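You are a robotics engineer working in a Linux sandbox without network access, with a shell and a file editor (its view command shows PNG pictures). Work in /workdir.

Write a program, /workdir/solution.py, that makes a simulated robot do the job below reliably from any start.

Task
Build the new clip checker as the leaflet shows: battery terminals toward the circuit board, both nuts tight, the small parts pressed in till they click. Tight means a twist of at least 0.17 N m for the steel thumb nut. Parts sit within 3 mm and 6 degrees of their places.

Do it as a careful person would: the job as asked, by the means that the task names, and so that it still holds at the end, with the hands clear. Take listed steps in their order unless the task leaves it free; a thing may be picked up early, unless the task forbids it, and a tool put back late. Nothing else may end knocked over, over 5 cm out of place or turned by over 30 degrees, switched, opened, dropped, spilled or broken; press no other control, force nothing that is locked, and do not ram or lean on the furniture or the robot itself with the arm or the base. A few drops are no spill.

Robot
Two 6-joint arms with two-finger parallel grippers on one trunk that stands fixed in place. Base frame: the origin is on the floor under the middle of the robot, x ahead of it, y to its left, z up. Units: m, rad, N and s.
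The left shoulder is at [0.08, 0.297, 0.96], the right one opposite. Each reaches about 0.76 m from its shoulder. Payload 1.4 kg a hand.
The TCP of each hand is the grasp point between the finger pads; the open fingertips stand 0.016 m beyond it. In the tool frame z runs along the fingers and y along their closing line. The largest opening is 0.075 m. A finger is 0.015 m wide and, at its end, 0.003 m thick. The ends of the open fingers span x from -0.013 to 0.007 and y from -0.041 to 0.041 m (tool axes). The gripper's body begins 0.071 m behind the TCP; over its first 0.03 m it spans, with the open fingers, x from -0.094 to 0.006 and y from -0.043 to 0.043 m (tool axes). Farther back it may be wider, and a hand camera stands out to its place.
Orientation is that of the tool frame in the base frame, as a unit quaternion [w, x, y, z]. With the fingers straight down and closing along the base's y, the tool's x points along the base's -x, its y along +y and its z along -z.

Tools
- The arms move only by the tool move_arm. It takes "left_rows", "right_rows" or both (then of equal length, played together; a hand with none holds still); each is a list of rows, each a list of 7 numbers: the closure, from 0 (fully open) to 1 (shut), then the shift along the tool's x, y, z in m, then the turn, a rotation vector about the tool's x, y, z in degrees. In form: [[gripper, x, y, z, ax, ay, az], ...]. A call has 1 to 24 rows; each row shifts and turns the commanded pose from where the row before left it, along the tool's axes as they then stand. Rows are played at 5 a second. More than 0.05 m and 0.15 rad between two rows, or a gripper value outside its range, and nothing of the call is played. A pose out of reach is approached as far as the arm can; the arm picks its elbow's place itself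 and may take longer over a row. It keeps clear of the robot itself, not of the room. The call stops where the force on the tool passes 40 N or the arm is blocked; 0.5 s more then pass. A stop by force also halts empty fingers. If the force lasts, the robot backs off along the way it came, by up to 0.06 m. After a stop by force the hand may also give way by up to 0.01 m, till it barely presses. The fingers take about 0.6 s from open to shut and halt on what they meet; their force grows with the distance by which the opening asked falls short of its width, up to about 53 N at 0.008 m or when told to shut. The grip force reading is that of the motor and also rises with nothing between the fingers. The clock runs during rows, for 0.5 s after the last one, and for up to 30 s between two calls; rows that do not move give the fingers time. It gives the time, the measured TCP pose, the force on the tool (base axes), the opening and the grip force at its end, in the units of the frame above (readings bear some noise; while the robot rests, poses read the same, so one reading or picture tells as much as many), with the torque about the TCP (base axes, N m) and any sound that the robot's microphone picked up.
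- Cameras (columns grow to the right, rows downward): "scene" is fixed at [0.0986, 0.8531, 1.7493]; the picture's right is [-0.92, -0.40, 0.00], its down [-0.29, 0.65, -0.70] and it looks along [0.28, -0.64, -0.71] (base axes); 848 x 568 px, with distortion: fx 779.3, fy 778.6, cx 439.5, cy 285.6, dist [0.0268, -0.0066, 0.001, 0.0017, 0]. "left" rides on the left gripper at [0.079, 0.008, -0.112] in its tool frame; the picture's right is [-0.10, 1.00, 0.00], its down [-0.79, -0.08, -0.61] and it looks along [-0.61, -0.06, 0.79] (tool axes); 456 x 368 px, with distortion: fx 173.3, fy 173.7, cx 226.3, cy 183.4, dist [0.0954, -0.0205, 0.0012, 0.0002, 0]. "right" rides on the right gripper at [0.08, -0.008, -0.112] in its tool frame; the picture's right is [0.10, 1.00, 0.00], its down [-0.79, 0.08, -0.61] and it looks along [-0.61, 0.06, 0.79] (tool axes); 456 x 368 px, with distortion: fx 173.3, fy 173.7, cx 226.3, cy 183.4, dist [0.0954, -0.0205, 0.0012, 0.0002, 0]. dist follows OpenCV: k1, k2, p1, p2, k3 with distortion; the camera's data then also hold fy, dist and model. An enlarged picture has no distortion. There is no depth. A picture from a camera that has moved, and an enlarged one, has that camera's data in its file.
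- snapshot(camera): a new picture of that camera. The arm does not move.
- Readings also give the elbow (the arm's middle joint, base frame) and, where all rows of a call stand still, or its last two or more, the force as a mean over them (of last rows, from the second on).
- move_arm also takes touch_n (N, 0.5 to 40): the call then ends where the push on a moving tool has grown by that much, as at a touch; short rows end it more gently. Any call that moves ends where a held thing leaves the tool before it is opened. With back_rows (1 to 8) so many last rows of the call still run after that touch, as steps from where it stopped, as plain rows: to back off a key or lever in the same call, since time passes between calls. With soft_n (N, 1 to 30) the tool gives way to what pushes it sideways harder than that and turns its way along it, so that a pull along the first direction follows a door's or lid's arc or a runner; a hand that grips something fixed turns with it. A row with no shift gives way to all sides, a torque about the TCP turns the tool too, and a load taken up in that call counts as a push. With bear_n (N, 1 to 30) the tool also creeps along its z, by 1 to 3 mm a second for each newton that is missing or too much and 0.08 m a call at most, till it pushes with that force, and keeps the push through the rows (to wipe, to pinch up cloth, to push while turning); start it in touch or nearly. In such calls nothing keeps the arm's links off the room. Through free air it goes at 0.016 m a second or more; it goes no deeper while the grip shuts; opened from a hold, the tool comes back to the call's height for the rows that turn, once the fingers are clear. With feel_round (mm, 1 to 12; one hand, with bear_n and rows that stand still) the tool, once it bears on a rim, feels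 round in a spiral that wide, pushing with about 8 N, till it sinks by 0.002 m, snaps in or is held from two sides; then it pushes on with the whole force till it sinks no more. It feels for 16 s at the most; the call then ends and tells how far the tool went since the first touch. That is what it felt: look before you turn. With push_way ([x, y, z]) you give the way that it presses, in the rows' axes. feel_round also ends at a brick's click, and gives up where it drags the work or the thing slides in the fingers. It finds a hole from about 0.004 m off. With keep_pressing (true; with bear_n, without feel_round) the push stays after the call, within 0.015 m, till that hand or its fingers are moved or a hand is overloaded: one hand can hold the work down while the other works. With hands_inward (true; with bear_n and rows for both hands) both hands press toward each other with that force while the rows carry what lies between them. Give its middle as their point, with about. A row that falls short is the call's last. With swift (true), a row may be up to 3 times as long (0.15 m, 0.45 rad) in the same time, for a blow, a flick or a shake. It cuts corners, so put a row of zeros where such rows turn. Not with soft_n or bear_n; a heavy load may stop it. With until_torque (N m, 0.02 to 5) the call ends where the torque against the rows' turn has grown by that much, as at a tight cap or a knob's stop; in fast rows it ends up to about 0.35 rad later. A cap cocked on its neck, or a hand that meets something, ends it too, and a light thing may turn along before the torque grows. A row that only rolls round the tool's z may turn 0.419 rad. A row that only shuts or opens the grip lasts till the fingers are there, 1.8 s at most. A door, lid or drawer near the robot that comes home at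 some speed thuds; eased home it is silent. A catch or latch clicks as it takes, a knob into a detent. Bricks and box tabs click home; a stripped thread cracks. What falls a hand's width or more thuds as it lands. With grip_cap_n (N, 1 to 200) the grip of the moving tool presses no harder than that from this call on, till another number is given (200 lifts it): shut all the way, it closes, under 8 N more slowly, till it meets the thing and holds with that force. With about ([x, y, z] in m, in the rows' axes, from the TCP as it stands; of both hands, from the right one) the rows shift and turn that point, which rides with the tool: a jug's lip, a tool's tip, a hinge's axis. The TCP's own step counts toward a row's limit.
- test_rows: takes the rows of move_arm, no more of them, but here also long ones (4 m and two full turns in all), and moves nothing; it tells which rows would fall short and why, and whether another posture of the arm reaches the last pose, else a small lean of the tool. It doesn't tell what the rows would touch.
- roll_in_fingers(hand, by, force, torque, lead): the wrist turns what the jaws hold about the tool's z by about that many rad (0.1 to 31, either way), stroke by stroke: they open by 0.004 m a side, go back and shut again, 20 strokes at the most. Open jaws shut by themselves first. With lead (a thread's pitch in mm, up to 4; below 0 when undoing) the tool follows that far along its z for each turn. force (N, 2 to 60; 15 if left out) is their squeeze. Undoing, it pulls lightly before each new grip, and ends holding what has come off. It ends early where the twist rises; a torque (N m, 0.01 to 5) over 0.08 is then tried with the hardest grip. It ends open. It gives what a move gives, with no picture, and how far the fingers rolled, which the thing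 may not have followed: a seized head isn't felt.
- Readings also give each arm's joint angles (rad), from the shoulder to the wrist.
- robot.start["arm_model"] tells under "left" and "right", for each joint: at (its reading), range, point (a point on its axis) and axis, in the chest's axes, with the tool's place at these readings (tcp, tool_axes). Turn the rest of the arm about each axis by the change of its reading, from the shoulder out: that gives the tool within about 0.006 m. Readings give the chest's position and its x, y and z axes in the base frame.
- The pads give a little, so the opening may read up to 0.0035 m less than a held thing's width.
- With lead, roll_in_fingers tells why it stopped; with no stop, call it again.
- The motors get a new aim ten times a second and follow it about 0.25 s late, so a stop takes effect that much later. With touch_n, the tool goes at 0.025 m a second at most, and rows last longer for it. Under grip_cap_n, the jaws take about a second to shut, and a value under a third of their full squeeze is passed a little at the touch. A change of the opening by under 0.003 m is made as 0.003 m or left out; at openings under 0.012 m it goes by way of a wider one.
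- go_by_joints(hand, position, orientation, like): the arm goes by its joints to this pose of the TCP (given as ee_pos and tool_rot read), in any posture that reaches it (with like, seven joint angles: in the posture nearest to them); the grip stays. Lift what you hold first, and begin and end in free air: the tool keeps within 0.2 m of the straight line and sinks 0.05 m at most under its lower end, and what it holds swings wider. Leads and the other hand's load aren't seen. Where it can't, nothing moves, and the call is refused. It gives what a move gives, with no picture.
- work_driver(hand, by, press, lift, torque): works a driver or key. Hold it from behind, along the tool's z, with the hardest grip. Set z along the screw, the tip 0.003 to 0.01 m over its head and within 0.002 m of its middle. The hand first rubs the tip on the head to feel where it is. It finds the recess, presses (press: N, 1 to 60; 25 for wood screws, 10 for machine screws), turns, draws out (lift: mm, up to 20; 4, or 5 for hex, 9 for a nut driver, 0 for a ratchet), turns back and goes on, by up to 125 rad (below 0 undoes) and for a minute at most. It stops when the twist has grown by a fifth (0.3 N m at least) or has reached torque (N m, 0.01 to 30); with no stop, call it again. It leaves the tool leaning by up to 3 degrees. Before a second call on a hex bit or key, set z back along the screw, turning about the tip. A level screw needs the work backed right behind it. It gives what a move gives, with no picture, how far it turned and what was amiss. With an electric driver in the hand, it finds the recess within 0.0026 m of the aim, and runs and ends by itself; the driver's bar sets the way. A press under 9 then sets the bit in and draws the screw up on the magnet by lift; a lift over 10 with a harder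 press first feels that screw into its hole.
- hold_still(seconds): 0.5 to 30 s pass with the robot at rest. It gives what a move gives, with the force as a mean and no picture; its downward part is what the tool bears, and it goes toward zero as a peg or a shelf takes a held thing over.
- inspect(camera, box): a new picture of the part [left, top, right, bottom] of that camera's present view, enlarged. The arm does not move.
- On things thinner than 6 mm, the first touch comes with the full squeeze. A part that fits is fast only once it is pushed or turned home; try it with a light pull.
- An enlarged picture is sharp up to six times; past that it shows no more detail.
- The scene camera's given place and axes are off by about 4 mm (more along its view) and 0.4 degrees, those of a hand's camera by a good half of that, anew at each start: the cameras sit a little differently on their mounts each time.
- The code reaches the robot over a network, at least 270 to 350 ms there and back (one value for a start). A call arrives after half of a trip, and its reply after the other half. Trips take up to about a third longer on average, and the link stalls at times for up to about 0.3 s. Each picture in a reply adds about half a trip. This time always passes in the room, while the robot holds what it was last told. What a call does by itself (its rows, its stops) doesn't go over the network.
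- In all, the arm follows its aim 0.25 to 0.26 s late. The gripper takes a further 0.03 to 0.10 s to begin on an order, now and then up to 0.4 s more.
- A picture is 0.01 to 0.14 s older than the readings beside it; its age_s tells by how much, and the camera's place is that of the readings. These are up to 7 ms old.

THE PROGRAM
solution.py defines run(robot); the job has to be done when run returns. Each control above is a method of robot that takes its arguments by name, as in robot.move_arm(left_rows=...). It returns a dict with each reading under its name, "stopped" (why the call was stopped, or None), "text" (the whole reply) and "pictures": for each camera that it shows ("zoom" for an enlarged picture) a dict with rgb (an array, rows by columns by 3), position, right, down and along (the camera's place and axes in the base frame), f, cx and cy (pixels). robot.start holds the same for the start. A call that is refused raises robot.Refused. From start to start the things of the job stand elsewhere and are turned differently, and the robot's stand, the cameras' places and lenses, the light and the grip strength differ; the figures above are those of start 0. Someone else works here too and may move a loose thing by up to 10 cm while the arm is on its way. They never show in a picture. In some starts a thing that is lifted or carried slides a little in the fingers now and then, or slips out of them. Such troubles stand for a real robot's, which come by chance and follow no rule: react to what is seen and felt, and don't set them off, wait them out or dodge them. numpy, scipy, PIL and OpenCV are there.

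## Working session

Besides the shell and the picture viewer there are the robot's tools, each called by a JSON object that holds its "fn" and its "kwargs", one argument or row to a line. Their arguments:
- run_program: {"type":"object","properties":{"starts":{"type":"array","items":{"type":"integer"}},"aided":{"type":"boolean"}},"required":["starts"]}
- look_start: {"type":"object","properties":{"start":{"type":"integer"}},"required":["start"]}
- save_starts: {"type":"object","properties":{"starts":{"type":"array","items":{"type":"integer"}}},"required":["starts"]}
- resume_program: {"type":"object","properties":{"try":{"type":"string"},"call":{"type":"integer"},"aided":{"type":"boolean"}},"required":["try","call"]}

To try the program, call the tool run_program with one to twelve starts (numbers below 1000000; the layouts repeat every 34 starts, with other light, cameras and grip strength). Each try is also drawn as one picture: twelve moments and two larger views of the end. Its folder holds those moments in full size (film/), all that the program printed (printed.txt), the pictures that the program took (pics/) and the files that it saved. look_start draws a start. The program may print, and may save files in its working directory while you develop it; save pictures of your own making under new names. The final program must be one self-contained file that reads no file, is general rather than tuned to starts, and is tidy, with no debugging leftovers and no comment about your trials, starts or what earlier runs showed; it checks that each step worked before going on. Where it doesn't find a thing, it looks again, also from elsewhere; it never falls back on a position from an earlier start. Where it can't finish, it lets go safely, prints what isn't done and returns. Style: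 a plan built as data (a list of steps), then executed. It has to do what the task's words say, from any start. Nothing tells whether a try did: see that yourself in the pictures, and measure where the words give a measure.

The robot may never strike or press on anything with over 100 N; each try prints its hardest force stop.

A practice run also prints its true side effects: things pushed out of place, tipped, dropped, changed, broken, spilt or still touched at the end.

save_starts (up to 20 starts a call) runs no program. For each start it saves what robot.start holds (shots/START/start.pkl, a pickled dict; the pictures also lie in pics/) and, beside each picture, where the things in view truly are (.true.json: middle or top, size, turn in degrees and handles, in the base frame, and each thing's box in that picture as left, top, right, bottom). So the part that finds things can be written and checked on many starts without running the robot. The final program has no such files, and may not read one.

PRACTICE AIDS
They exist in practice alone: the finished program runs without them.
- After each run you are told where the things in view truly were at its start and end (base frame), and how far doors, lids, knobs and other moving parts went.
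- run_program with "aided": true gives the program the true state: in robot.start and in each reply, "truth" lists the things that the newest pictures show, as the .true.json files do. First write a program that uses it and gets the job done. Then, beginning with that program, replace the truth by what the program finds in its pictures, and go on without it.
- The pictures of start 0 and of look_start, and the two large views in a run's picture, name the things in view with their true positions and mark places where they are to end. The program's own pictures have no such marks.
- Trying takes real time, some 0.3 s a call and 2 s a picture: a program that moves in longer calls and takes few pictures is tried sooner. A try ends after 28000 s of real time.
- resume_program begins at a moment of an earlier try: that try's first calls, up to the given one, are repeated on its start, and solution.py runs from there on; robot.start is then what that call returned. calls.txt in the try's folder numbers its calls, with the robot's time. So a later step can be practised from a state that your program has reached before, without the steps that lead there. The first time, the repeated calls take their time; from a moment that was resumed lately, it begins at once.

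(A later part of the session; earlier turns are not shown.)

View /workdir/runs/003_start1/film.png

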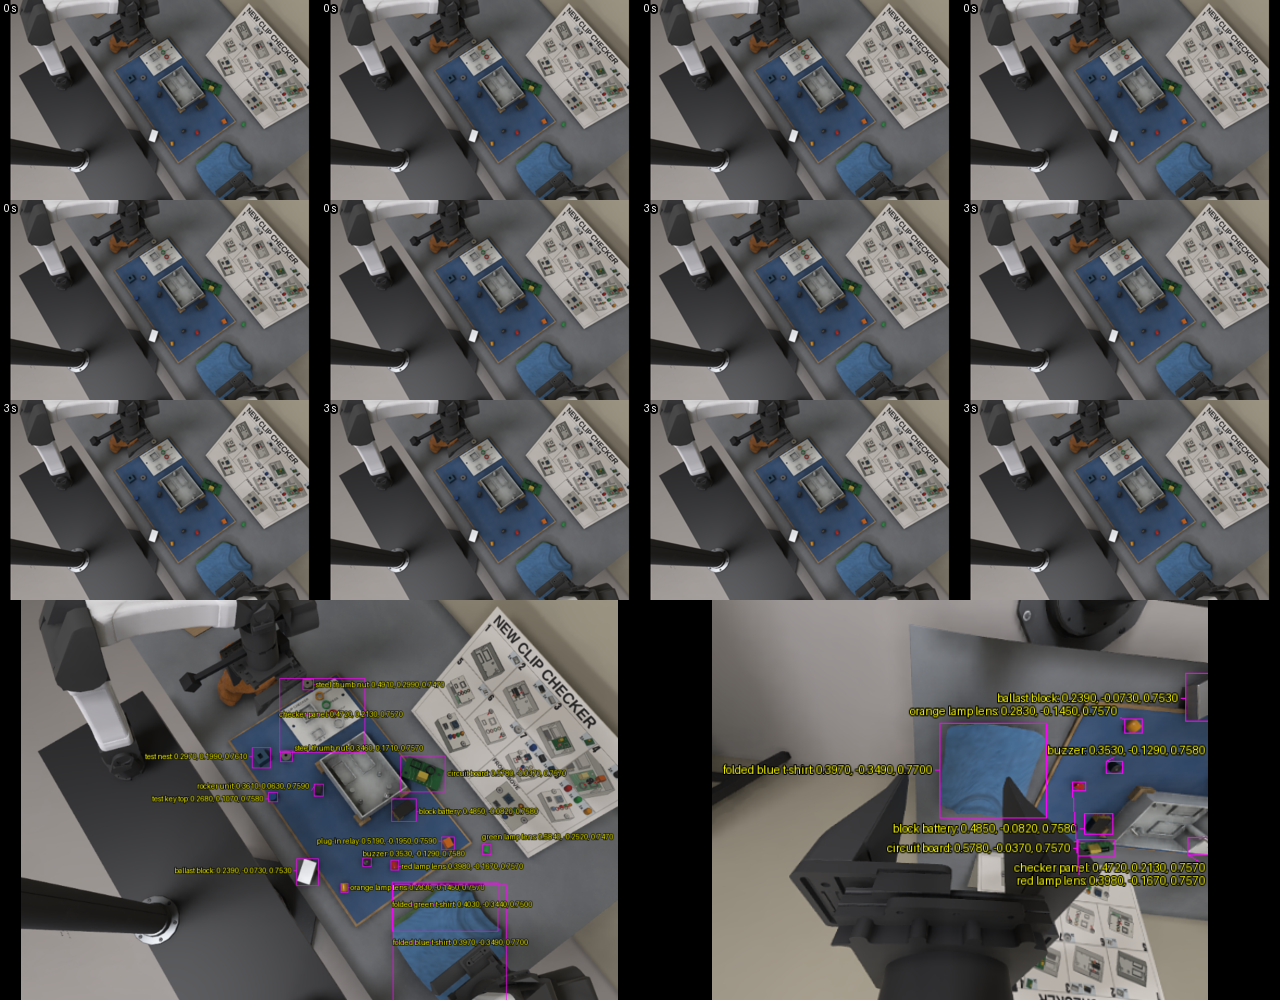

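View /workdir/runs/003_start1/pics/001_zoom.png

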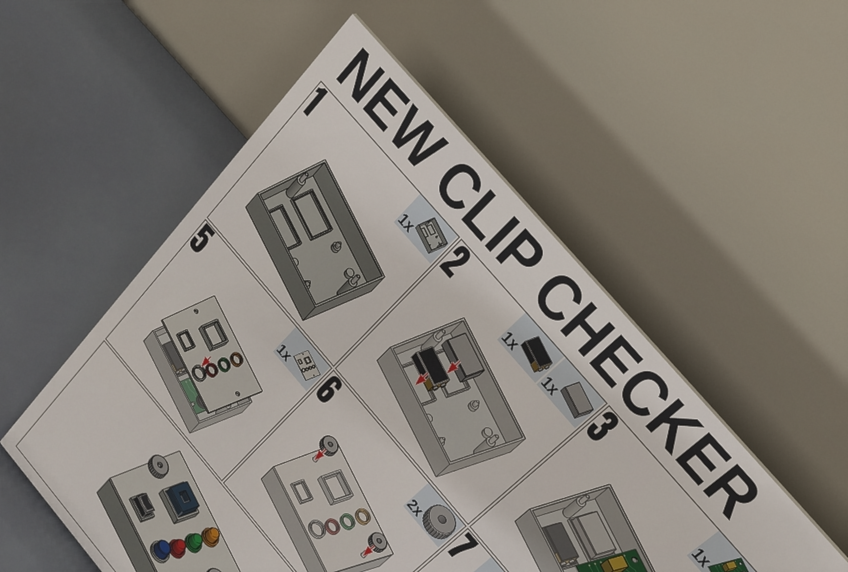

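View /workdir/runs/003_start1/pics/003_zoom.png

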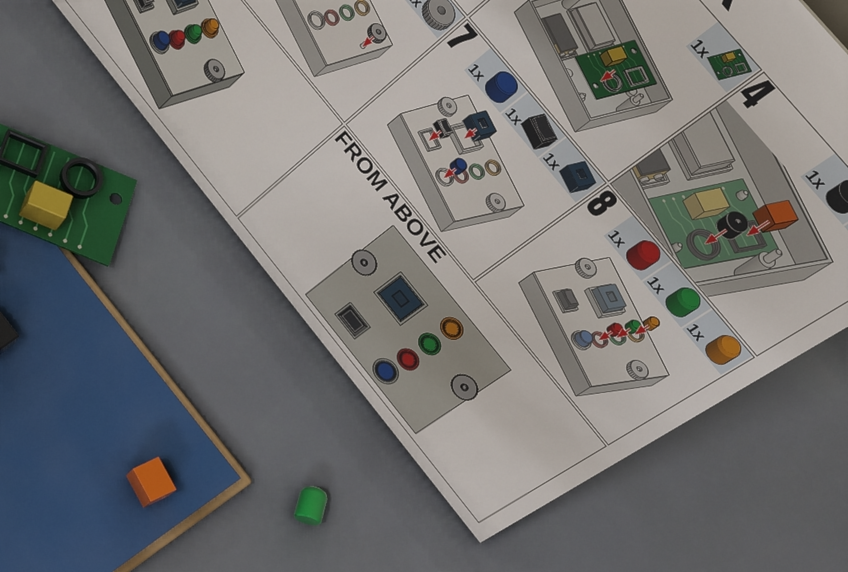

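View /workdir/runs/003_start1/pics/005_zoom.png

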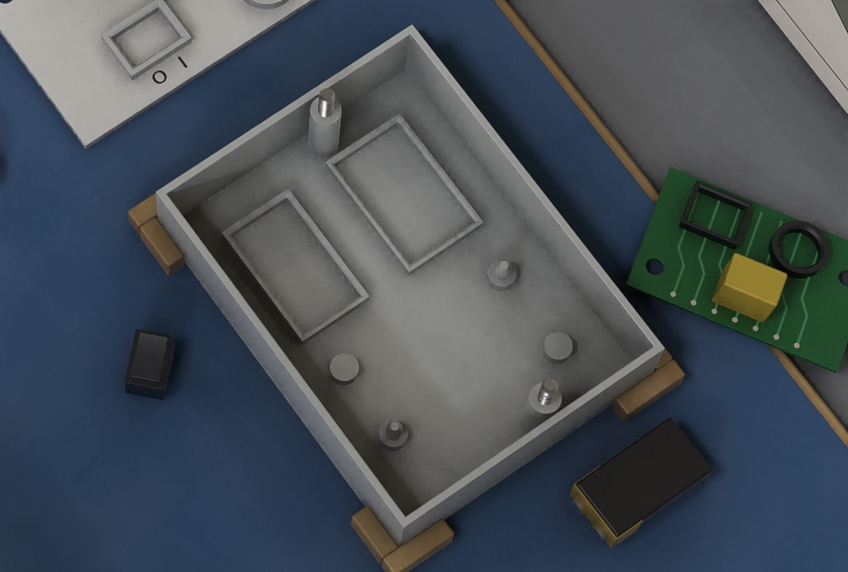

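View /workdir/runs/003_start1/pics/006_zoom.png

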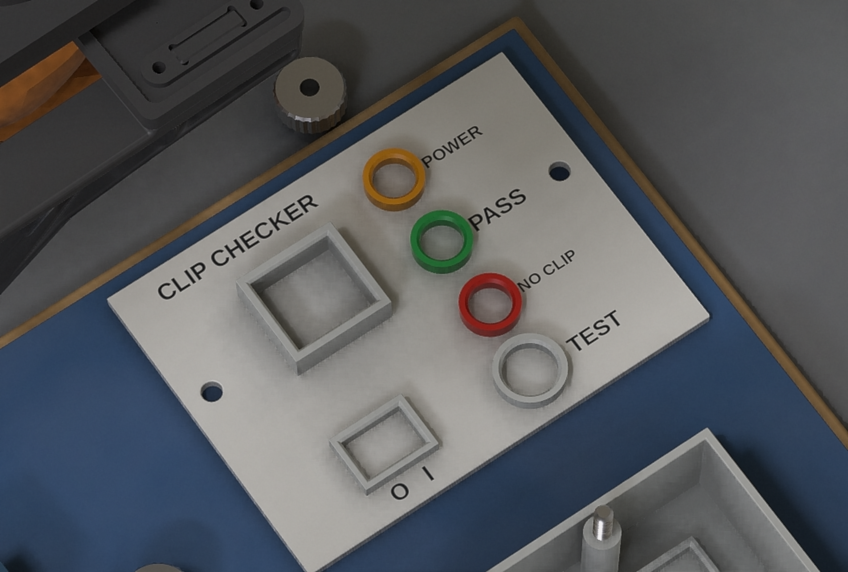

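View /workdir/dev/sheet0.png

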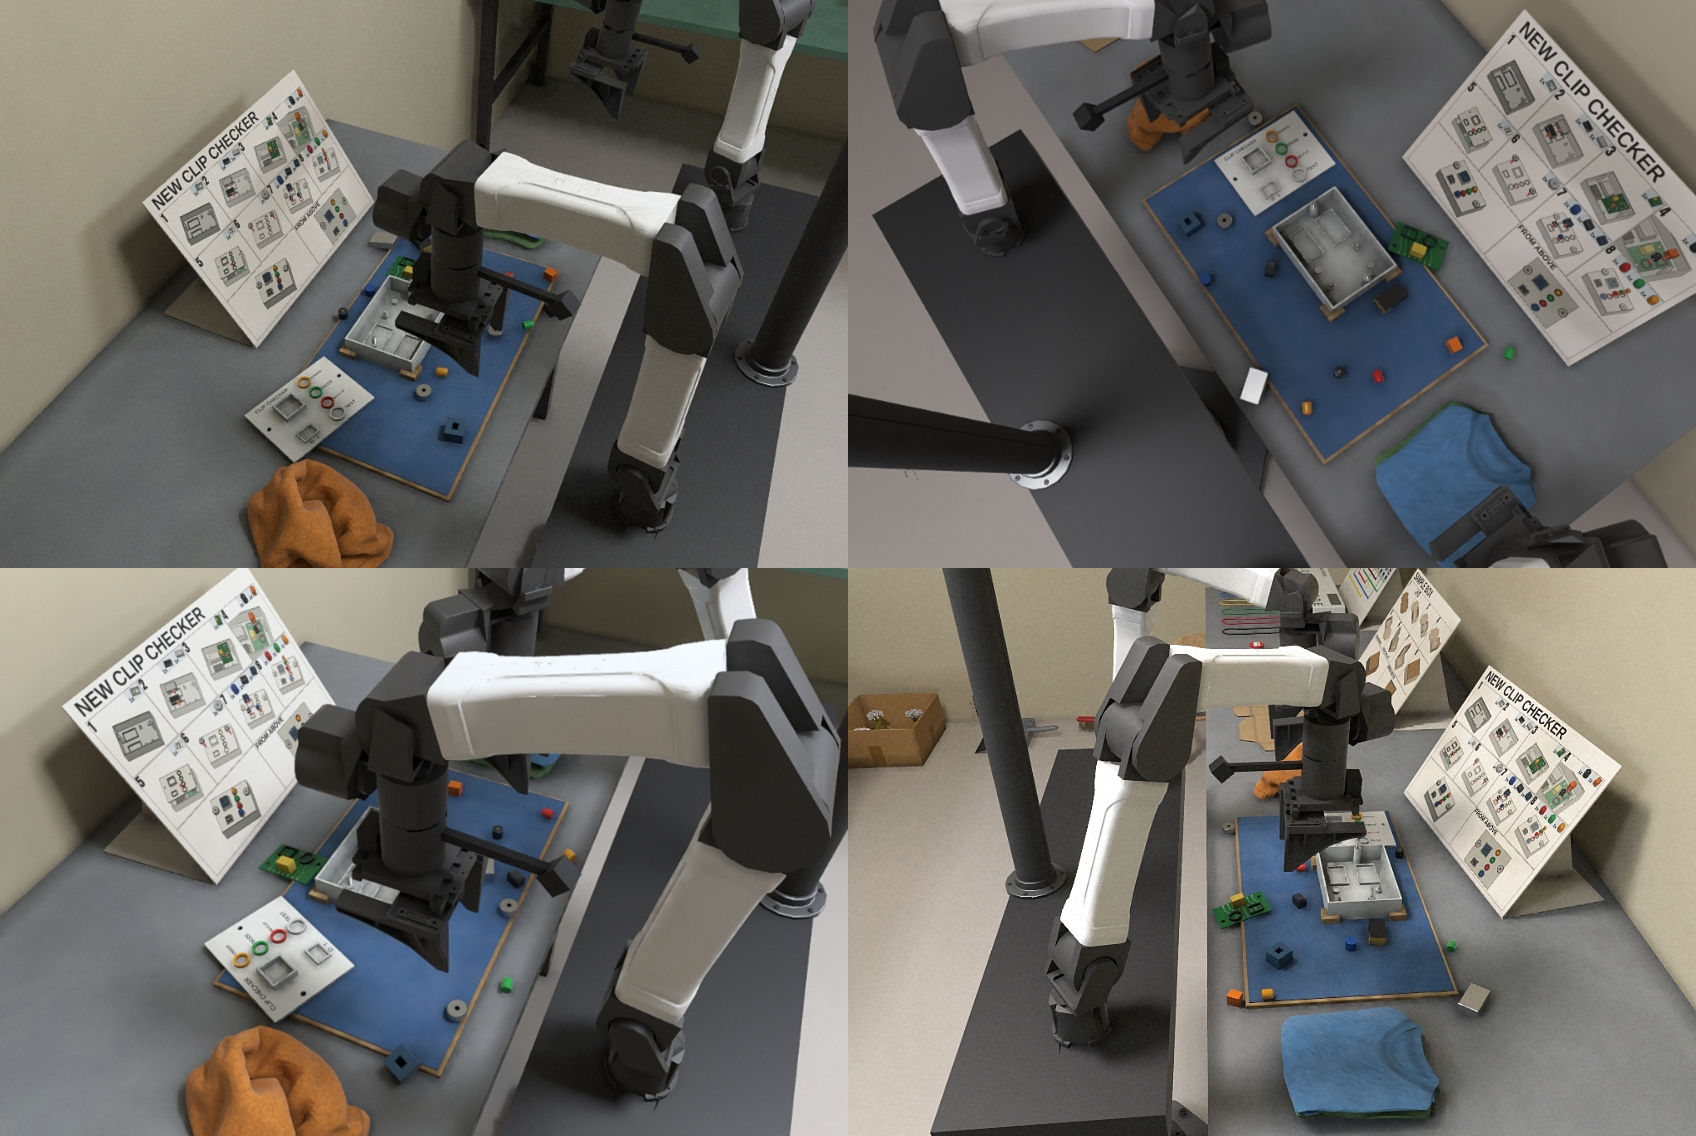

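View /workdir/dev/sheet1.png

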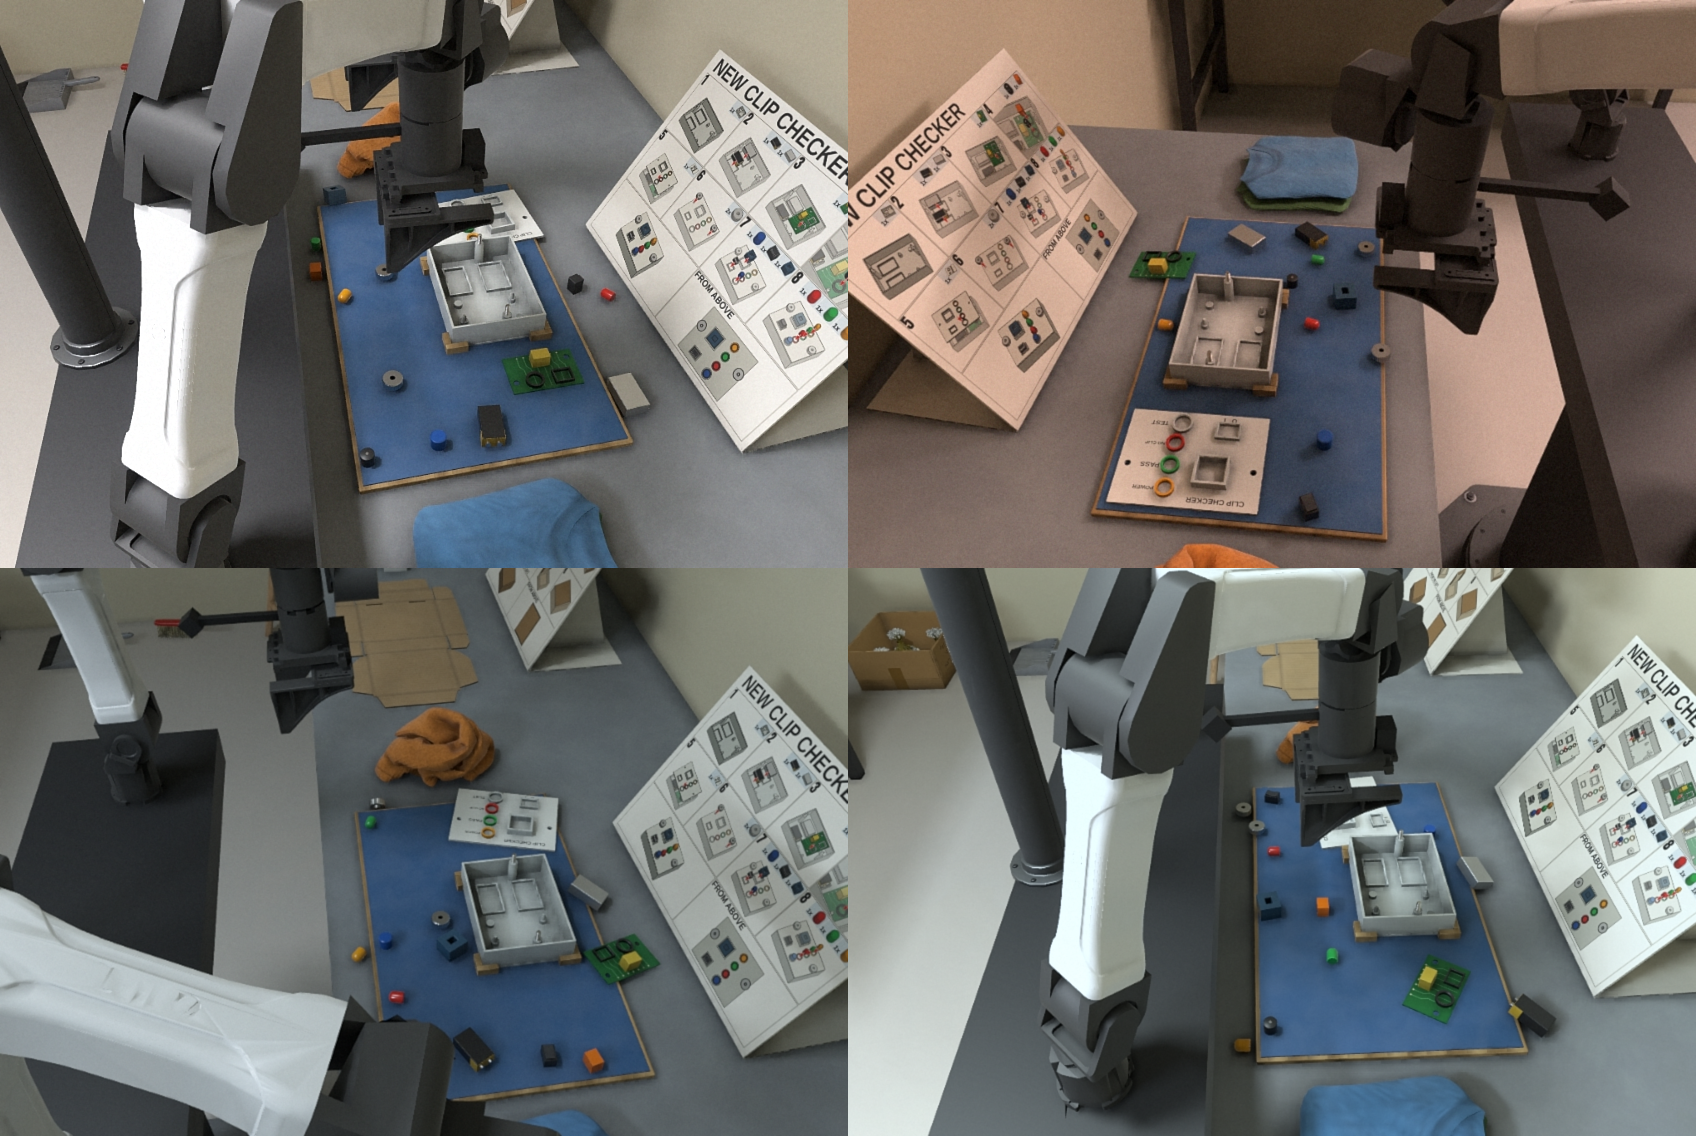

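View /workdir/dev/sheet2.png

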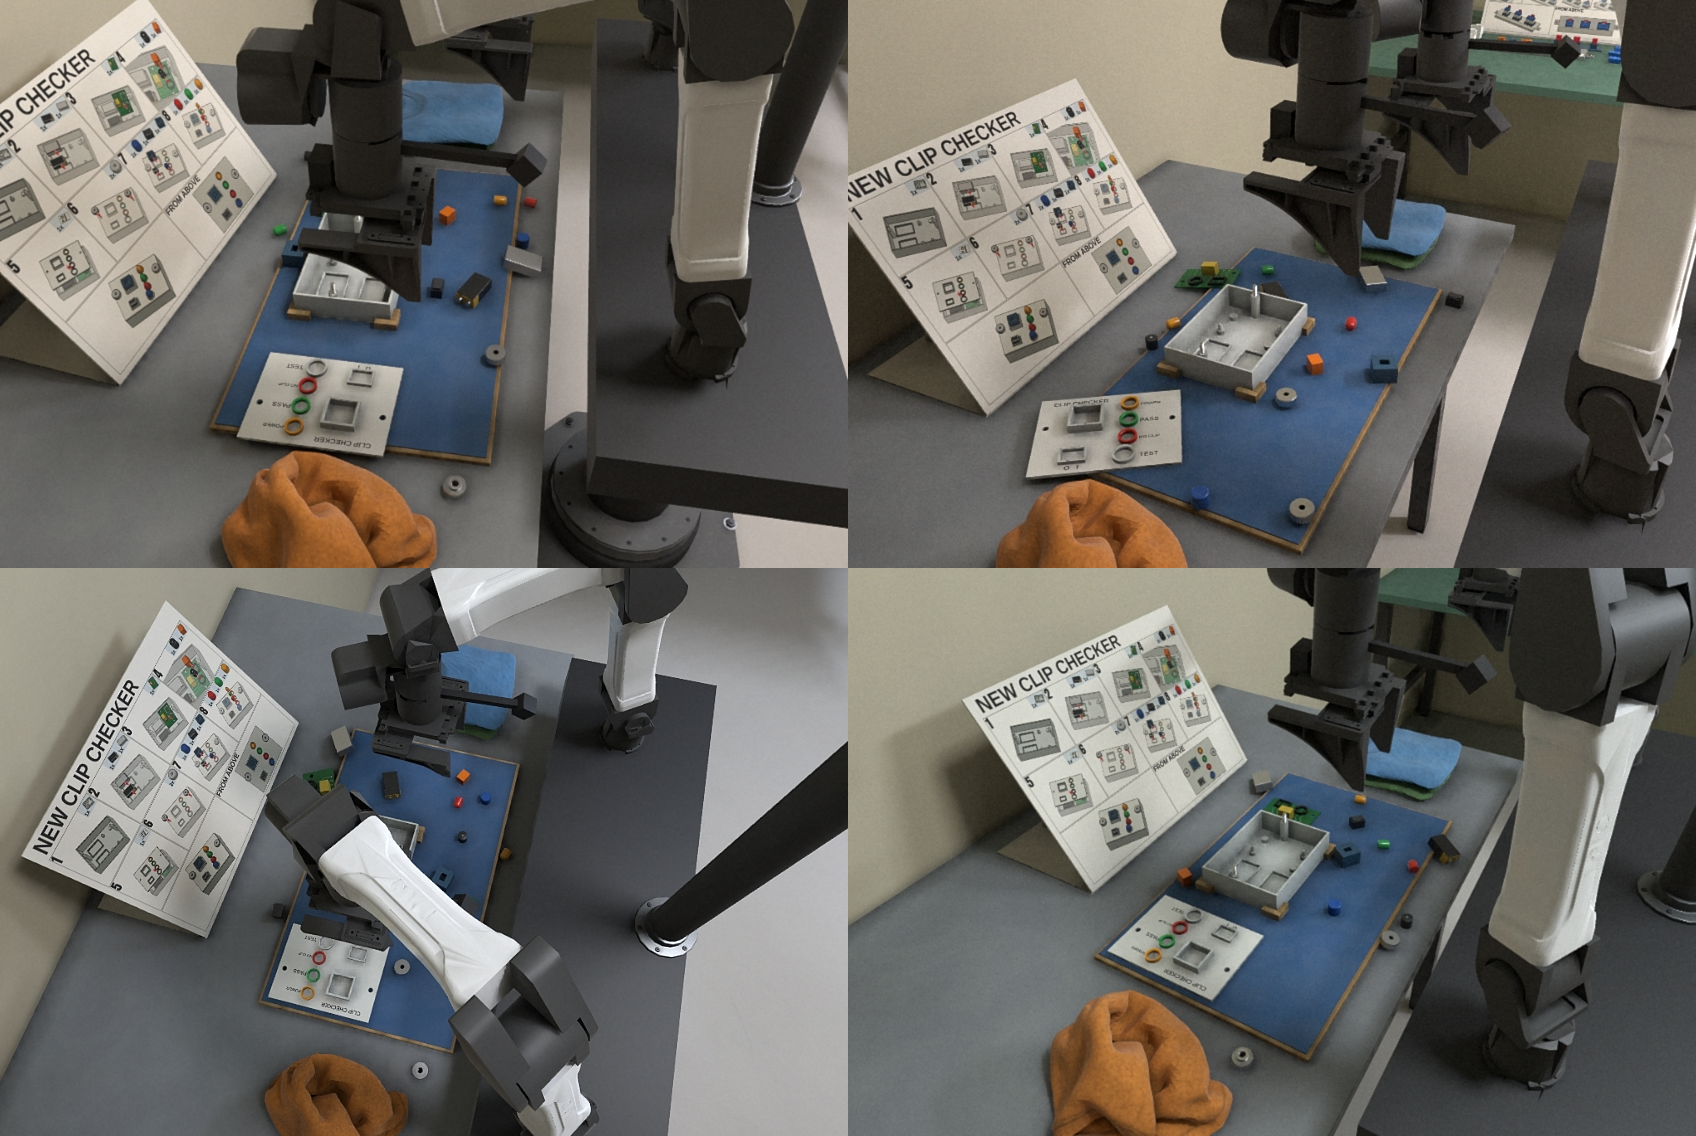

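```bash
cd /workdir; cat > dev/tr.py <<'E'
import json,glob
def things(i):
    out=[]
    for c in ('scene','left','right'):
        for t in json.load(open(f'shots/{i}/pics/000_{c}.true.json'))['things']:
            if not any(o['name']==t['name'] and o['centre']==t['centre'] for o in out): out.append(t)
    return out
if __name__=='__main__':
    from collections import defaultdict
    d=defaultdict(list)
    for i in range(20):
        for t in things(i): d[t['name']].append((i,t))
    for n,l in d.items():
        print(n,l[0][1]['size'],len(l), set(tuple(t['size']) for i,t in l) if len(set(tuple(t['size']) for i,t in l))>1 else '')
        if len(l)>15 and 'shirt' not in n:
            print('  ',' | '.join(f"{i}:{t['centre'][0]:.2f},{t['centre'][1]:.2f},{t['centre'][2]:.3f} y{t['yaw']:.0f} t{t['tilt']}" for i,t in l))
E
python3 dev/tr.py
```

```text
ballast block [0.05, 0.03, 0.016] 20 
   0:0.63,-0.11,0.753 y3 t13 | 1:0.24,-0.07,0.753 y37 t12 | 2:0.34,0.03,0.758 y23 t0 | 3:0.58,-0.19,0.748 y53 t0 | 4:0.54,-0.11,0.748 y94 t0 | 5:0.56,-0.17,0.758 y145 t0 | 6:0.67,0.11,0.756 y137 t18 | 7:0.52,0.06,0.755 y106 t20 | 8:0.24,0.07,0.754 y-4 t14 | 9:0.41,-0.09,0.758 y124 t0 | 10:0.53,-0.24,0.754 y123 t16 | 11:0.58,-0.12,0.753 y127 t12 | 12:0.63,-0.03,0.755 y-151 t14 | 13:0.26,0.06,0.758 y23 t0 | 14:0.58,-0.13,0.758 y-86 t0 | 15:0.24,-0.22,0.752 y-100 t15 | 16:0.51,-0.05,0.758 y-91 t0 | 17:0.31,-0.05,0.757 y71 t26 | 18:0.56,-0.13,0.753 y179 t24 | 19:0.62,-0.01,0.755 y38 t16
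block battery [0.049, 0.026, 0.017] 20 
   0:0.56,-0.13,0.758 y147 t0 | 1:0.48,-0.08,0.758 y-179 t0 | 2:0.57,-0.16,0.754 y69 t21 | 3:0.47,-0.04,0.758 y-98 t0 | 4:0.36,-0.13,0.758 y-98 t0 | 5:0.47,-0.18,0.758 y137 t0 | 6:0.46,-0.12,0.758 y-62 t0 | 7:0.53,-0.18,0.754 y135 t13 | 8:0.30,0.14,0.758 y65 t0 | 9:0.52,0.01,0.758 y-46 t0 | 10:0.41,-0.17,0.758 y113 t0 | 11:0.24,-0.09,0.754 y146 t14 | 12:0.60,-0.28,0.758 y-120 t0 | 13:0.23,-0.08,0.758 y-18 t0 | 14:0.33,-0.01,0.758 y-33 t0 | 15:0.26,-0.13,0.758 y-23 t22 | 16:0.36,-0.17,0.758 y164 t0 | 17:0.48,-0.16,0.758 y179 t0 | 18:0.46,-0.08,0.758 y-95 t0 | 19:0.64,-0.17,0.753 y41 t13
circuit board [0.056, 0.088, 0.019] 20 
   0:0.55,-0.06,0.759 y-90 t0 | 1:0.58,-0.04,0.757 y34 t9 | 2:0.58,0.12,0.756 y-96 t9 | 3:0.26,0.04,0.759 y-75 t11 | 4:0.45,-0.06,0.759 y-90 t0 | 5:0.68,-0.11,0.757 y-96 t9 | 6:0.68,-0.01,0.757 y109 t8 | 7:0.43,-0.14,0.759 y-32 t0 | 8:0.50,-0.01,0.759 y-90 t0 | 9:0.63,-0.01,0.756 y99 t8 | 10:0.54,-0.13,0.756 y23 t8 | 11:0.50,-0.06,0.759 y-90 t0 | 12:0.31,-0.28,0.759 y-93 t12 | 13:0.45,-0.06,0.759 y-90 t0 | 14:0.55,-0.06,0.759 y-90 t0 | 15:0.53,-0.17,0.759 y100 t0 | 16:0.51,-0.19,0.759 y-138 t0 | 17:0.55,-0.11,0.759 y-90 t0 | 18:0.54,-0.05,0.759 y-153 t0 | 19:0.44,-0.16,0.759 y-100 t0
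checker panel [0.16, 0.12, 0.015] 20 
   0:0.57,0.28,0.757 y-109 t0 | 1:0.47,0.21,0.757 y0 t0 | 2:0.51,0.27,0.757 y-23 t0 | 3:0.47,0.26,0.757 y0 t0 | 4:0.44,0.24,0.757 y-174 t0 | 5:0.57,0.21,0.757 y0 t0 | 6:0.59,0.28,0.757 y163 t0 | 7:0.36,0.21,0.757 y97 t0 | 8:0.45,0.34,0.757 y0 t0 | 9:0.57,0.33,0.757 y-148 t0 | 10:0.42,0.16,0.757 y0 t0 | 11:0.47,0.26,0.757 y0 t0 | 12:0.58,0.14,0.757 y-163 t0 | 13:0.51,0.27,0.757 y-26 t0 | 14:0.52,0.26,0.757 y0 t0 | 15:0.47,0.18,0.757 y30 t0 | 16:0.42,0.16,0.757 y0 t0 | 17:0.52,0.23,0.757 y174 t0 | 18:0.47,0.31,0.757 y0 t0 | 19:0.54,0.21,0.757 y168 t0
plug-in relay [0.015, 0.019, 0.018] 20 
   0:0.32,-0.14,0.759 y-108 t0 | 1:0.52,-0.20,0.759 y-10 t0 | 2:0.43,-0.12,0.759 y95 t0 | 3:0.24,-0.16,0.749 y-114 t0 | 4:0.19,0.18,0.749 y176 t0 | 5:0.34,-0.24,0.749 y156 t0 | 6:0.60,-0.15,0.759 y-167 t0 | 7:0.30,-0.00,0.759 y-1 t0 | 8:0.36,0.00,0.759 y149 t0 | 9:0.40,0.13,0.759 y43 t0 | 10:0.30,-0.22,0.759 y-25 t0 | 11:0.55,0.16,0.759 y-117 t0 | 12:0.37,0.01,0.759 y-169 t0 | 13:0.53,-0.01,0.747 y-6 t90 | 14:0.41,0.08,0.759 y137 t0 | 15:0.34,-0.12,0.759 y-50 t0 | 16:0.52,-0.29,0.749 y-3 t90 | 17:0.29,0.00,0.747 y-168 t90 | 18:0.26,-0.01,0.759 y144 t0 | 19:0.40,0.05,0.759 y74 t0
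buzzer [0.016, 0.016, 0.016] 20 
   0:0.61,0.09,0.758 y40 t0 | 1:0.35,-0.13,0.758 y144 t0 | 2:0.33,-0.05,0.758 y50 t0 | 3:0.55,0.17,0.758 y106 t0 | 4:0.22,-0.14,0.758 y-76 t0 | 5:0.49,-0.08,0.758 y-139 t0 | 6:0.34,-0.17,0.748 y-12 t0 | 7:0.22,-0.18,0.758 y-28 t0 | 8:0.59,-0.12,0.748 y-95 t90 | 9:0.61,0.17,0.758 y75 t0 | 10:0.27,-0.11,0.758 y-149 t0 | 11:0.24,0.08,0.748 y-36 t0 | 12:0.32,-0.21,0.758 y-155 t0 | 13:0.19,-0.03,0.748 y-124 t0 | 14:0.36,0.05,0.758 y-170 t0 | 15:0.39,-0.26,0.758 y-134 t0 | 16:0.22,-0.14,0.758 y11 t0 | 17:0.36,-0.08,0.758 y63 t0 | 18:0.46,-0.02,0.758 y56 t0 | 19:0.32,-0.12,0.758 y6 t0
test nest [0.03, 0.028, 0.023] 20 
   0:0.34,0.23,0.761 y103 t0 | 1:0.30,0.20,0.761 y92 t0 | 2:0.30,0.34,0.758 y157 t23 | 3:0.31,-0.09,0.761 y41 t0 | 4:0.24,0.34,0.757 y105 t22 | 5:0.41,-0.05,0.761 y100 t0 | 6:0.46,0.04,0.761 y-151 t0 | 7:0.23,0.00,0.761 y-79 t0 | 8:0.54,0.11,0.761 y92 t0 | 9:0.32,0.11,0.761 y26 t0 | 10:0.29,-0.03,0.761 y-104 t0 | 11:0.36,0.01,0.761 y54 t0 | 12:0.37,0.05,0.761 y-111 t0 | 13:0.30,0.01,0.761 y-45 t0 | 14:0.40,-0.06,0.761 y171 t0 | 15:0.36,0.03,0.761 y42 t0 | 16:0.28,-0.10,0.761 y-179 t0 | 17:0.32,0.29,0.758 y-66 t24 | 18:0.27,0.10,0.761 y-20 t0 | 19:0.36,0.04,0.761 y-113 t0
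rocker unit [0.022, 0.015, 0.018] 20 
   0:0.29,-0.07,0.749 y141 t0 | 1:0.36,0.06,0.759 y-136 t0 | 2:0.28,0.02,0.759 y150 t0 | 3:0.36,0.05,0.759 y-65 t0 | 4:0.54,0.08,0.751 y16 t90 | 5:0.44,0.26,0.759 y-66 t0 | 6:0.55,-0.14,0.759 y-95 t0 | 7:0.24,0.24,0.759 y162 t0 | 8:0.35,0.14,0.759 y-90 t0 | 9:0.28,-0.10,0.749 y-3 t0 | 10:0.54,0.09,0.747 y96 t90 | 11:0.39,-0.08,0.759 y-133 t0 | 12:0.48,-0.22,0.759 y-34 t0 | 13:0.28,0.25,0.759 y-144 t0 | 14:0.41,0.04,0.759 y-32 t0 | 15:0.31,-0.18,0.759 y68 t0 | 16:0.20,-0.24,0.754 y-38 t35 | 17:0.46,-0.10,0.759 y163 t0 | 18:0.41,-0.04,0.759 y-53 t0 | 19:0.29,0.11,0.747 y39 t90
test key top [0.018, 0.018, 0.017] 20 
   0:0.59,0.02,0.758 y-43 t0 | 1:0.27,0.11,0.758 y-20 t0 | 2:0.37,0.15,0.758 y-138 t0 | 3:0.42,-0.07,0.758 y110 t0 | 4:0.30,-0.14,0.758 y-93 t0 | 5:0.43,0.18,0.758 y-40 t0 | 6:0.38,0.06,0.758 y-18 t0 | 7:0.47,0.14,0.758 y22 t0 | 8:0.25,0.03,0.748 y-76 t0 | 9:0.42,0.38,0.758 y-31 t0 | 10:0.25,-0.19,0.758 y138 t0 | 11:0.33,0.12,0.758 y30 t0 | 12:0.37,-0.15,0.758 y-139 t0 | 13:0.55,0.15,0.748 y-169 t180 | 14:0.40,-0.15,0.758 y172 t0 | 15:0.45,-0.17,0.758 y139 t0 | 16:0.37,0.25,0.748 y14 t0 | 17:0.36,0.31,0.749 y-170 t90 | 18:0.38,0.02,0.758 y-77 t0 | 19:0.54,-0.09,0.758 y9 t0
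orange lamp lens [0.014, 0.014, 0.018] 20 
   0:0.41,0.14,0.757 y-77 t90 | 1:0.28,-0.14,0.757 y151 t90 | 2:0.22,-0.06,0.747 y55 t92 | 3:0.29,-0.16,0.757 y-86 t90 | 4:0.23,0.12,0.757 y144 t90 | 5:0.64,0.02,0.757 y82 t90 | 6:0.34,0.05,0.747 y139 t90 | 7:0.19,-0.20,0.747 y85 t90 | 8:0.28,-0.05,0.757 y92 t90 | 9:0.61,0.13,0.757 y-32 t90 | 10:0.20,-0.10,0.747 y155 t92 | 11:0.41,-0.14,0.757 y102 t90 | 12:0.47,-0.30,0.757 y127 t90 | 13:0.31,0.07,0.757 y-160 t90 | 14:0.33,-0.15,0.757 y22 t90 | 15:0.54,-0.30,0.747 y174 t90 | 16:0.21,0.01,0.757 y169 t90 | 17:0.53,-0.18,0.757 y32 t90 | 18:0.33,0.07,0.757 y-119 t90 | 19:0.32,0.02,0.757 y-24 t90
green lamp lens [0.014, 0.014, 0.018] 20 
   0:0.31,-0.02,0.757 y136 t90 | 1:0.58,-0.25,0.747 y131 t92 | 2:0.23,0.19,0.747 y11 t92 | 3:0.58,-0.07,0.747 y-29 t90 | 4:0.20,0.24,0.749 y19 t180 | 5:0.45,-0.13,0.757 y81 t90 | 6:0.38,0.29,0.757 y158 t90 | 7:0.31,-0.08,0.757 y-5 t90 | 8:0.59,0.05,0.747 y-51 t90 | 9:0.56,-0.05,0.757 y123 t90 | 10:0.23,0.00,0.757 y-160 t90 | 11:0.33,-0.05,0.757 y115 t90 | 12:0.52,-0.30,0.757 y130 t90 | 13:0.22,0.16,0.757 y151 t90 | 14:0.47,-0.05,0.757 y71 t90 | 15:0.59,-0.05,0.749 y-20 t0 | 16:0.22,-0.07,0.757 y-123 t90 | 17:0.41,0.22,0.757 y-80 t90 | 18:0.28,0.37,0.757 y-31 t90 | 19:0.63,-0.11,0.747 y-168 t90
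red lamp lens [0.014, 0.014, 0.018] 20 
   0:0.39,-0.11,0.757 y-57 t90 | 1:0.40,-0.17,0.757 y-23 t90 | 2:0.28,-0.12,0.757 y-94 t90 | 3:0.37,0.14,0.757 y85 t90 | 4:0.58,0.06,0.747 y-140 t92 | 5:0.45,0.00,0.757 y74 t90 | 6:0.38,-0.03,0.757 y75 t90 | 7:0.24,0.12,0.757 y90 t90 | 8:0.24,-0.06,0.747 y-105 t90 | 9:0.39,0.03,0.757 y13 t90 | 10:0.29,-0.17,0.757 y-4 t90 | 11:0.27,-0.02,0.757 y-147 t90 | 12:0.59,-0.14,0.757 y161 t90 | 13:0.31,0.14,0.757 y-98 t90 | 14:0.37,0.11,0.757 y-134 t90 | 15:0.39,-0.18,0.757 y-26 t90 | 16:0.32,-0.05,0.757 y-168 t90 | 17:0.34,-0.16,0.757 y45 t90 | 18:0.31,0.03,0.757 y-94 t90 | 19:0.36,-0.15,0.757 y146 t90
steel thumb nut [0.025, 0.025, 0.014] 40 
   0:0.36,0.02,0.757 y-37 t0 | 0:0.41,0.18,0.757 y-142 t0 | 1:0.49,0.30,0.747 y174 t0 | 1:0.35,0.17,0.757 y126 t0 | 2:0.27,0.25,0.757 y-73 t0 | 2:0.27,0.08,0.757 y31 t0 | 3:0.24,0.29,0.747 y-64 t0 | 3:0.36,0.24,0.757 y16 t0 | 4:0.28,0.15,0.757 y65 t0 | 4:0.27,-0.04,0.757 y-42 t0 | 5:0.36,0.04,0.757 y40 t0 | 5:0.38,-0.16,0.757 y16 t0 | 6:0.39,0.34,0.751 y7 t63 | 6:0.46,0.09,0.757 y19 t0 | 7:0.21,0.17,0.757 y68 t0 | 7:0.19,0.23,0.747 y-148 t0 | 8:0.27,0.24,0.757 y-105 t0 | 8:0.29,0.42,0.747 y24 t180 | 9:0.32,0.35,0.757 y-155 t0 | 9:0.41,0.20,0.757 y-66 t0 | 10:0.31,0.13,0.757 y-11 t0 | 10:0.25,0.27,0.747 y124 t180 | 11:0.32,0.37,0.747 y148 t180 | 11:0.25,0.13,0.748 y37 t14 | 12:0.32,-0.10,0.757 y-12 t0 | 12:0.40,0.20,0.747 y26 t0 | 13:0.24,0.22,0.757 y176 t0 | 13:0.31,0.19,0.757 y-116 t0 | 14:0.36,0.15,0.757 y27 t0 | 14:0.59,0.06,0.757 y83 t0 | 15:0.25,0.06,0.750 y-32 t46 | 15:0.30,0.21,0.757 y-86 t0 | 16:0.29,0.22,0.757 y41 t0 | 16:0.52,0.06,0.750 y-105 t49 | 17:0.42,0.02,0.757 y150 t0 | 17:0.42,-0.03,0.757 y171 t0 | 18:0.32,0.22,0.757 y-160 t0 | 18:0.55,0.17,0.757 y66 t0 | 19:0.30,0.20,0.749 y136 t15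 | 19:0.40,0.16,0.757 y-76 t0
folded blue t-shirt [0.18, 0.199, 0.02] 11 
folded green t-shirt [0.18, 0.199, 0.02] 7 
assembly board [0.51, 0.31, 0.022] 12 
checker case [0.16, 0.12, 0.054] 6 Traceback (most recent call last):
  File "/workdir/dev/tr.py", line 14, in <module>
    print(n,l[0][1]['size'],len(l), set(tuple(t['size']) for i,t in l) if len(set(tuple(t['size']) for i,t in l))>1 else '')
            ~~~~~~~^^^^^^^^
KeyError: 'size'
```

```bash
cd /workdir; python3 - <<'E'
import sys; sys.path.insert(0,'dev')
from tr import *
from collections import Counter
c=Counter()
for i in range(20):
    for t in things(i):
        c[t['name']]+=1
        if t['name'] in ('assembly board','checker case') or 'size' not in t and c[t['name']]<3: print(i,t)
print(c)
E
python3 - <<'E'
import json
for i in (1,5):
  d=json.load(open(f'/workdir/shots/{i}/pics/000_scene.true.json'))
  print([k for k in d], set(k for t in d['things'] for k in t))
E
```

```text
2 {'name': 'assembly board', 'centre': [0.412, 0.08, 0.751], 'size': [0.51, 0.31, 0.022], 'yaw': -90.0, 'tilt': 0, 'foot_top_z': [0.74, 0.762], 'box': [212, 200, 569, 511]}
2 {'name': 'checker case', 'centre': [0.457, 0.08, 0.777], 'size': [0.16, 0.12, 0.054], 'yaw': -90.0, 'tilt': 0, 'foot_top_z': [0.75, 0.804], 'box': [314, 238, 400, 336]}
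3 {'name': 'assembly board', 'centre': [0.412, 0.08, 0.751], 'size': [0.51, 0.31, 0.022], 'yaw': -90.0, 'tilt': 0, 'foot_top_z': [0.74, 0.762], 'box': [386, 243, 611, 442]}
3 {'name': 'checker case', 'centre': [0.457, 0.08, 0.777], 'size': [0.16, 0.12, 0.054], 'yaw': -90.0, 'tilt': 0, 'foot_top_z': [0.75, 0.804], 'box': [468, 272, 554, 352]}
4 {'name': 'assembly board', 'centre': [0.362, 0.08, 0.751], 'size': [0.51, 0.31, 0.022], 'yaw': -90.0, 'tilt': 0, 'foot_top_z': [0.74, 0.762], 'box': [317, 183, 633, 495]}
4 {'name': 'checker case', 'centre': [0.407, 0.08, 0.777], 'size': [0.16, 0.12, 0.054], 'yaw': -90.0, 'tilt': 0, 'foot_top_z': [0.75, 0.804], 'box': [427, 233, 547, 346]}
5 {'name': 'assembly board', 'centre': [0.512, 0.03, 0.751], 'size': [0.51, 0.31, 0.022], 'yaw': -90.0, 'tilt': 0, 'foot_top_z': [0.74, 0.762], 'box': [242, 216, 540, 543]}
7 {'name': 'assembly board', 'centre': [0.362, 0.03, 0.751], 'size': [0.51, 0.31, 0.022], 'yaw': -90.0, 'tilt': 0, 'foot_top_z': [0.74, 0.762], 'box': [405, 213, 680, 498]}
7 {'name': 'checker case', 'centre': [0.407, 0.03, 0.777], 'size': [0.16, 0.12, 0.054], 'yaw': -90.0, 'tilt': 0, 'foot_top_z': [0.75, 0.804], 'box': [500, 262, 608, 369]}
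8 {'name': 'orange t-shirt', 'centre': [0.41, 0.501, 0.77], 'corners': [[0.301, 0.48, 0.743], [0.453, 0.433, 0.748], [0.503, 0.509, 0.759], [0.374, 0.599, 0.746]], 'top_z': 0.84, 'own_corners': [[0.357, 0.483, 0.741], [0.369, 0.546, 0.741], [0.398, 0.598, 0.741], [0.456, 0.48, 0.745]], 'lies_open': 0.21, 'neck': [0.4, 0.554, 0.771], 'box': [221, 451, 437, 582]}
8 {'name': 'assembly board', 'centre': [0.412, 0.13, 0.751], 'size': [0.51, 0.31, 0.022], 'yaw': -90.0, 'tilt': 0, 'foot_top_z': [0.74, 0.762], 'box': [209, 168, 522, 467]}
9 {'name': 'assembly board', 'centre': [0.462, 0.13, 0.751], 'size': [0.51, 0.31, 0.022], 'yaw': -90.0, 'tilt': 0, 'foot_top_z': [0.74, 0.762], 'box': [237, 247, 596, 556]}
10 {'name': 'checker case', 'centre': [0.407, -0.02, 0.777], 'size': [0.16, 0.12, 0.054], 'yaw': -90.0, 'tilt': 0, 'foot_top_z': [0.75, 0.804], 'box': [379, 247, 419, 291]}
10 {'name': 'assembly board', 'centre': [0.362, -0.02, 0.751], 'size': [0.51, 0.31, 0.022], 'yaw': -90.0, 'tilt': 0, 'foot_top_z': [0.74, 0.762], 'box': [257, 160, 520, 486]}
12 {'name': 'assembly board', 'centre': [0.462, -0.07, 0.751], 'size': [0.51, 0.31, 0.022], 'yaw': -90.0, 'tilt': 0, 'foot_top_z': [0.74, 0.762], 'box': [276, 158, 654, 474]}
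12 {'name': 'orange t-shirt', 'centre': [0.46, 0.301, 0.77], 'corners': [[0.351, 0.28, 0.743], [0.503, 0.233, 0.748], [0.553, 0.309, 0.759], [0.424, 0.399, 0.746]], 'top_z': 0.84, 'own_corners': [[0.407, 0.283, 0.741], [0.419, 0.346, 0.741], [0.448, 0.398, 0.741], [0.506, 0.28, 0.745]], 'lies_open': 0.21, 'neck': [0.45, 0.354, 0.771], 'box': [235, 166, 255, 214]}
13 {'name': 'assembly board', 'centre': [0.362, 0.08, 0.751], 'size': [0.51, 0.31, 0.022], 'yaw': -90.0, 'tilt': 0, 'foot_top_z': [0.74, 0.762], 'box': [301, 253, 696, 583]}
15 {'name': 'assembly board', 'centre': [0.412, -0.02, 0.751], 'size': [0.51, 0.31, 0.022], 'yaw': -90.0, 'tilt': 0, 'foot_top_z': [0.74, 0.762], 'box': [369, 164, 696, 510]}
15 {'name': 'checker case', 'centre': [0.457, -0.02, 0.777], 'size': [0.16, 0.12, 0.054], 'yaw': -90.0, 'tilt': 0, 'foot_top_z': [0.75, 0.804], 'box': [495, 231, 610, 352]}
18 {'name': 'assembly board', 'centre': [0.412, 0.13, 0.751], 'size': [0.51, 0.31, 0.022], 'yaw': -90.0, 'tilt': 0, 'foot_top_z': [0.74, 0.762], 'box': [211, 148, 529, 406]}
Counter({'steel thumb nut': 40, 'ballast block': 20, 'block battery': 20, 'circuit board': 20, 'checker panel': 20, 'plug-in relay': 20, 'buzzer': 20, 'test nest': 20, 'rocker unit': 20, 'test key top': 20, 'orange lamp lens': 20, 'green lamp lens': 20, 'red lamp lens': 20, 'assembly board': 12, 'folded blue t-shirt': 11, 'folded green t-shirt': 7, 'checker case': 6, 'orange t-shirt': 4})
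['time_s', 'things'] {'centre', 'foot_top_z', 'yaw', 'size', 'box', 'name', 'tilt'}
['time_s', 'things'] {'centre', 'foot_top_z', 'yaw', 'size', 'box', 'name', 'tilt'}
```

```bash
cd /workdir
cat > solution.py <<'E'
import numpy as np, os, time
def run(robot):
    print(os.getcwd(), os.cpu_count(), os.listdir('.'))
    t=time.time()
    for x0,y0 in [(600,40),(660,90),(700,150),(706,220),(560,100),(570,150),(630,140),(660,190),(640,240),(700,250)]:
        r=robot.inspect(camera='scene',box=[x0,y0,x0+141,y0+94])
    print('10 inspects',time.time()-t); t=time.time()
    r=robot.move_arm(left_rows=[[0,0,0,0.01,0,0,0]]*3)
    print('move',time.time()-t); t=time.time()
    print(r['text']); print(r.keys(), r['pictures'].keys())
    r=robot.inspect(camera='left',box=[190,150,266,226])
    z=r['pictures']['zoom']; print(r['text'],r.keys(),{a:(b if a!='rgb' else b.shape) for a,b in z.items()})
    r=robot.inspect(camera='left',box=[100,100,356,266])
    z=r['pictures']['zoom']; print(r['text'],{a:(b if a!='rgb' else b.shape) for a,b in z.items()})
    r=robot.inspect(camera='left',box=[0,0,456,368])
    z=r['pictures']['zoom']; print(r['text'],{a:(b if a!='rgb' else b.shape) for a,b in z.items()})
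    r=robot.snapshot(camera='left')
    print(r['text'],r.keys())
    r=robot.test_rows(left_rows=[[0,-0.3,0,0.1,0,0,0],[0,0,0,0,0,0,170]])
    print(r)
    r=robot.hold_still(seconds=0.5)
    print({k:v for k,v in r.items() if k!='truth'})
    r=robot.go_by_joints(hand='right',position=[0.3,-0.35,1.0],orientation=[0,0,1,0])
    print({k:v for k,v in r.items() if k!='truth'})
E
```

```text
(no output)
```

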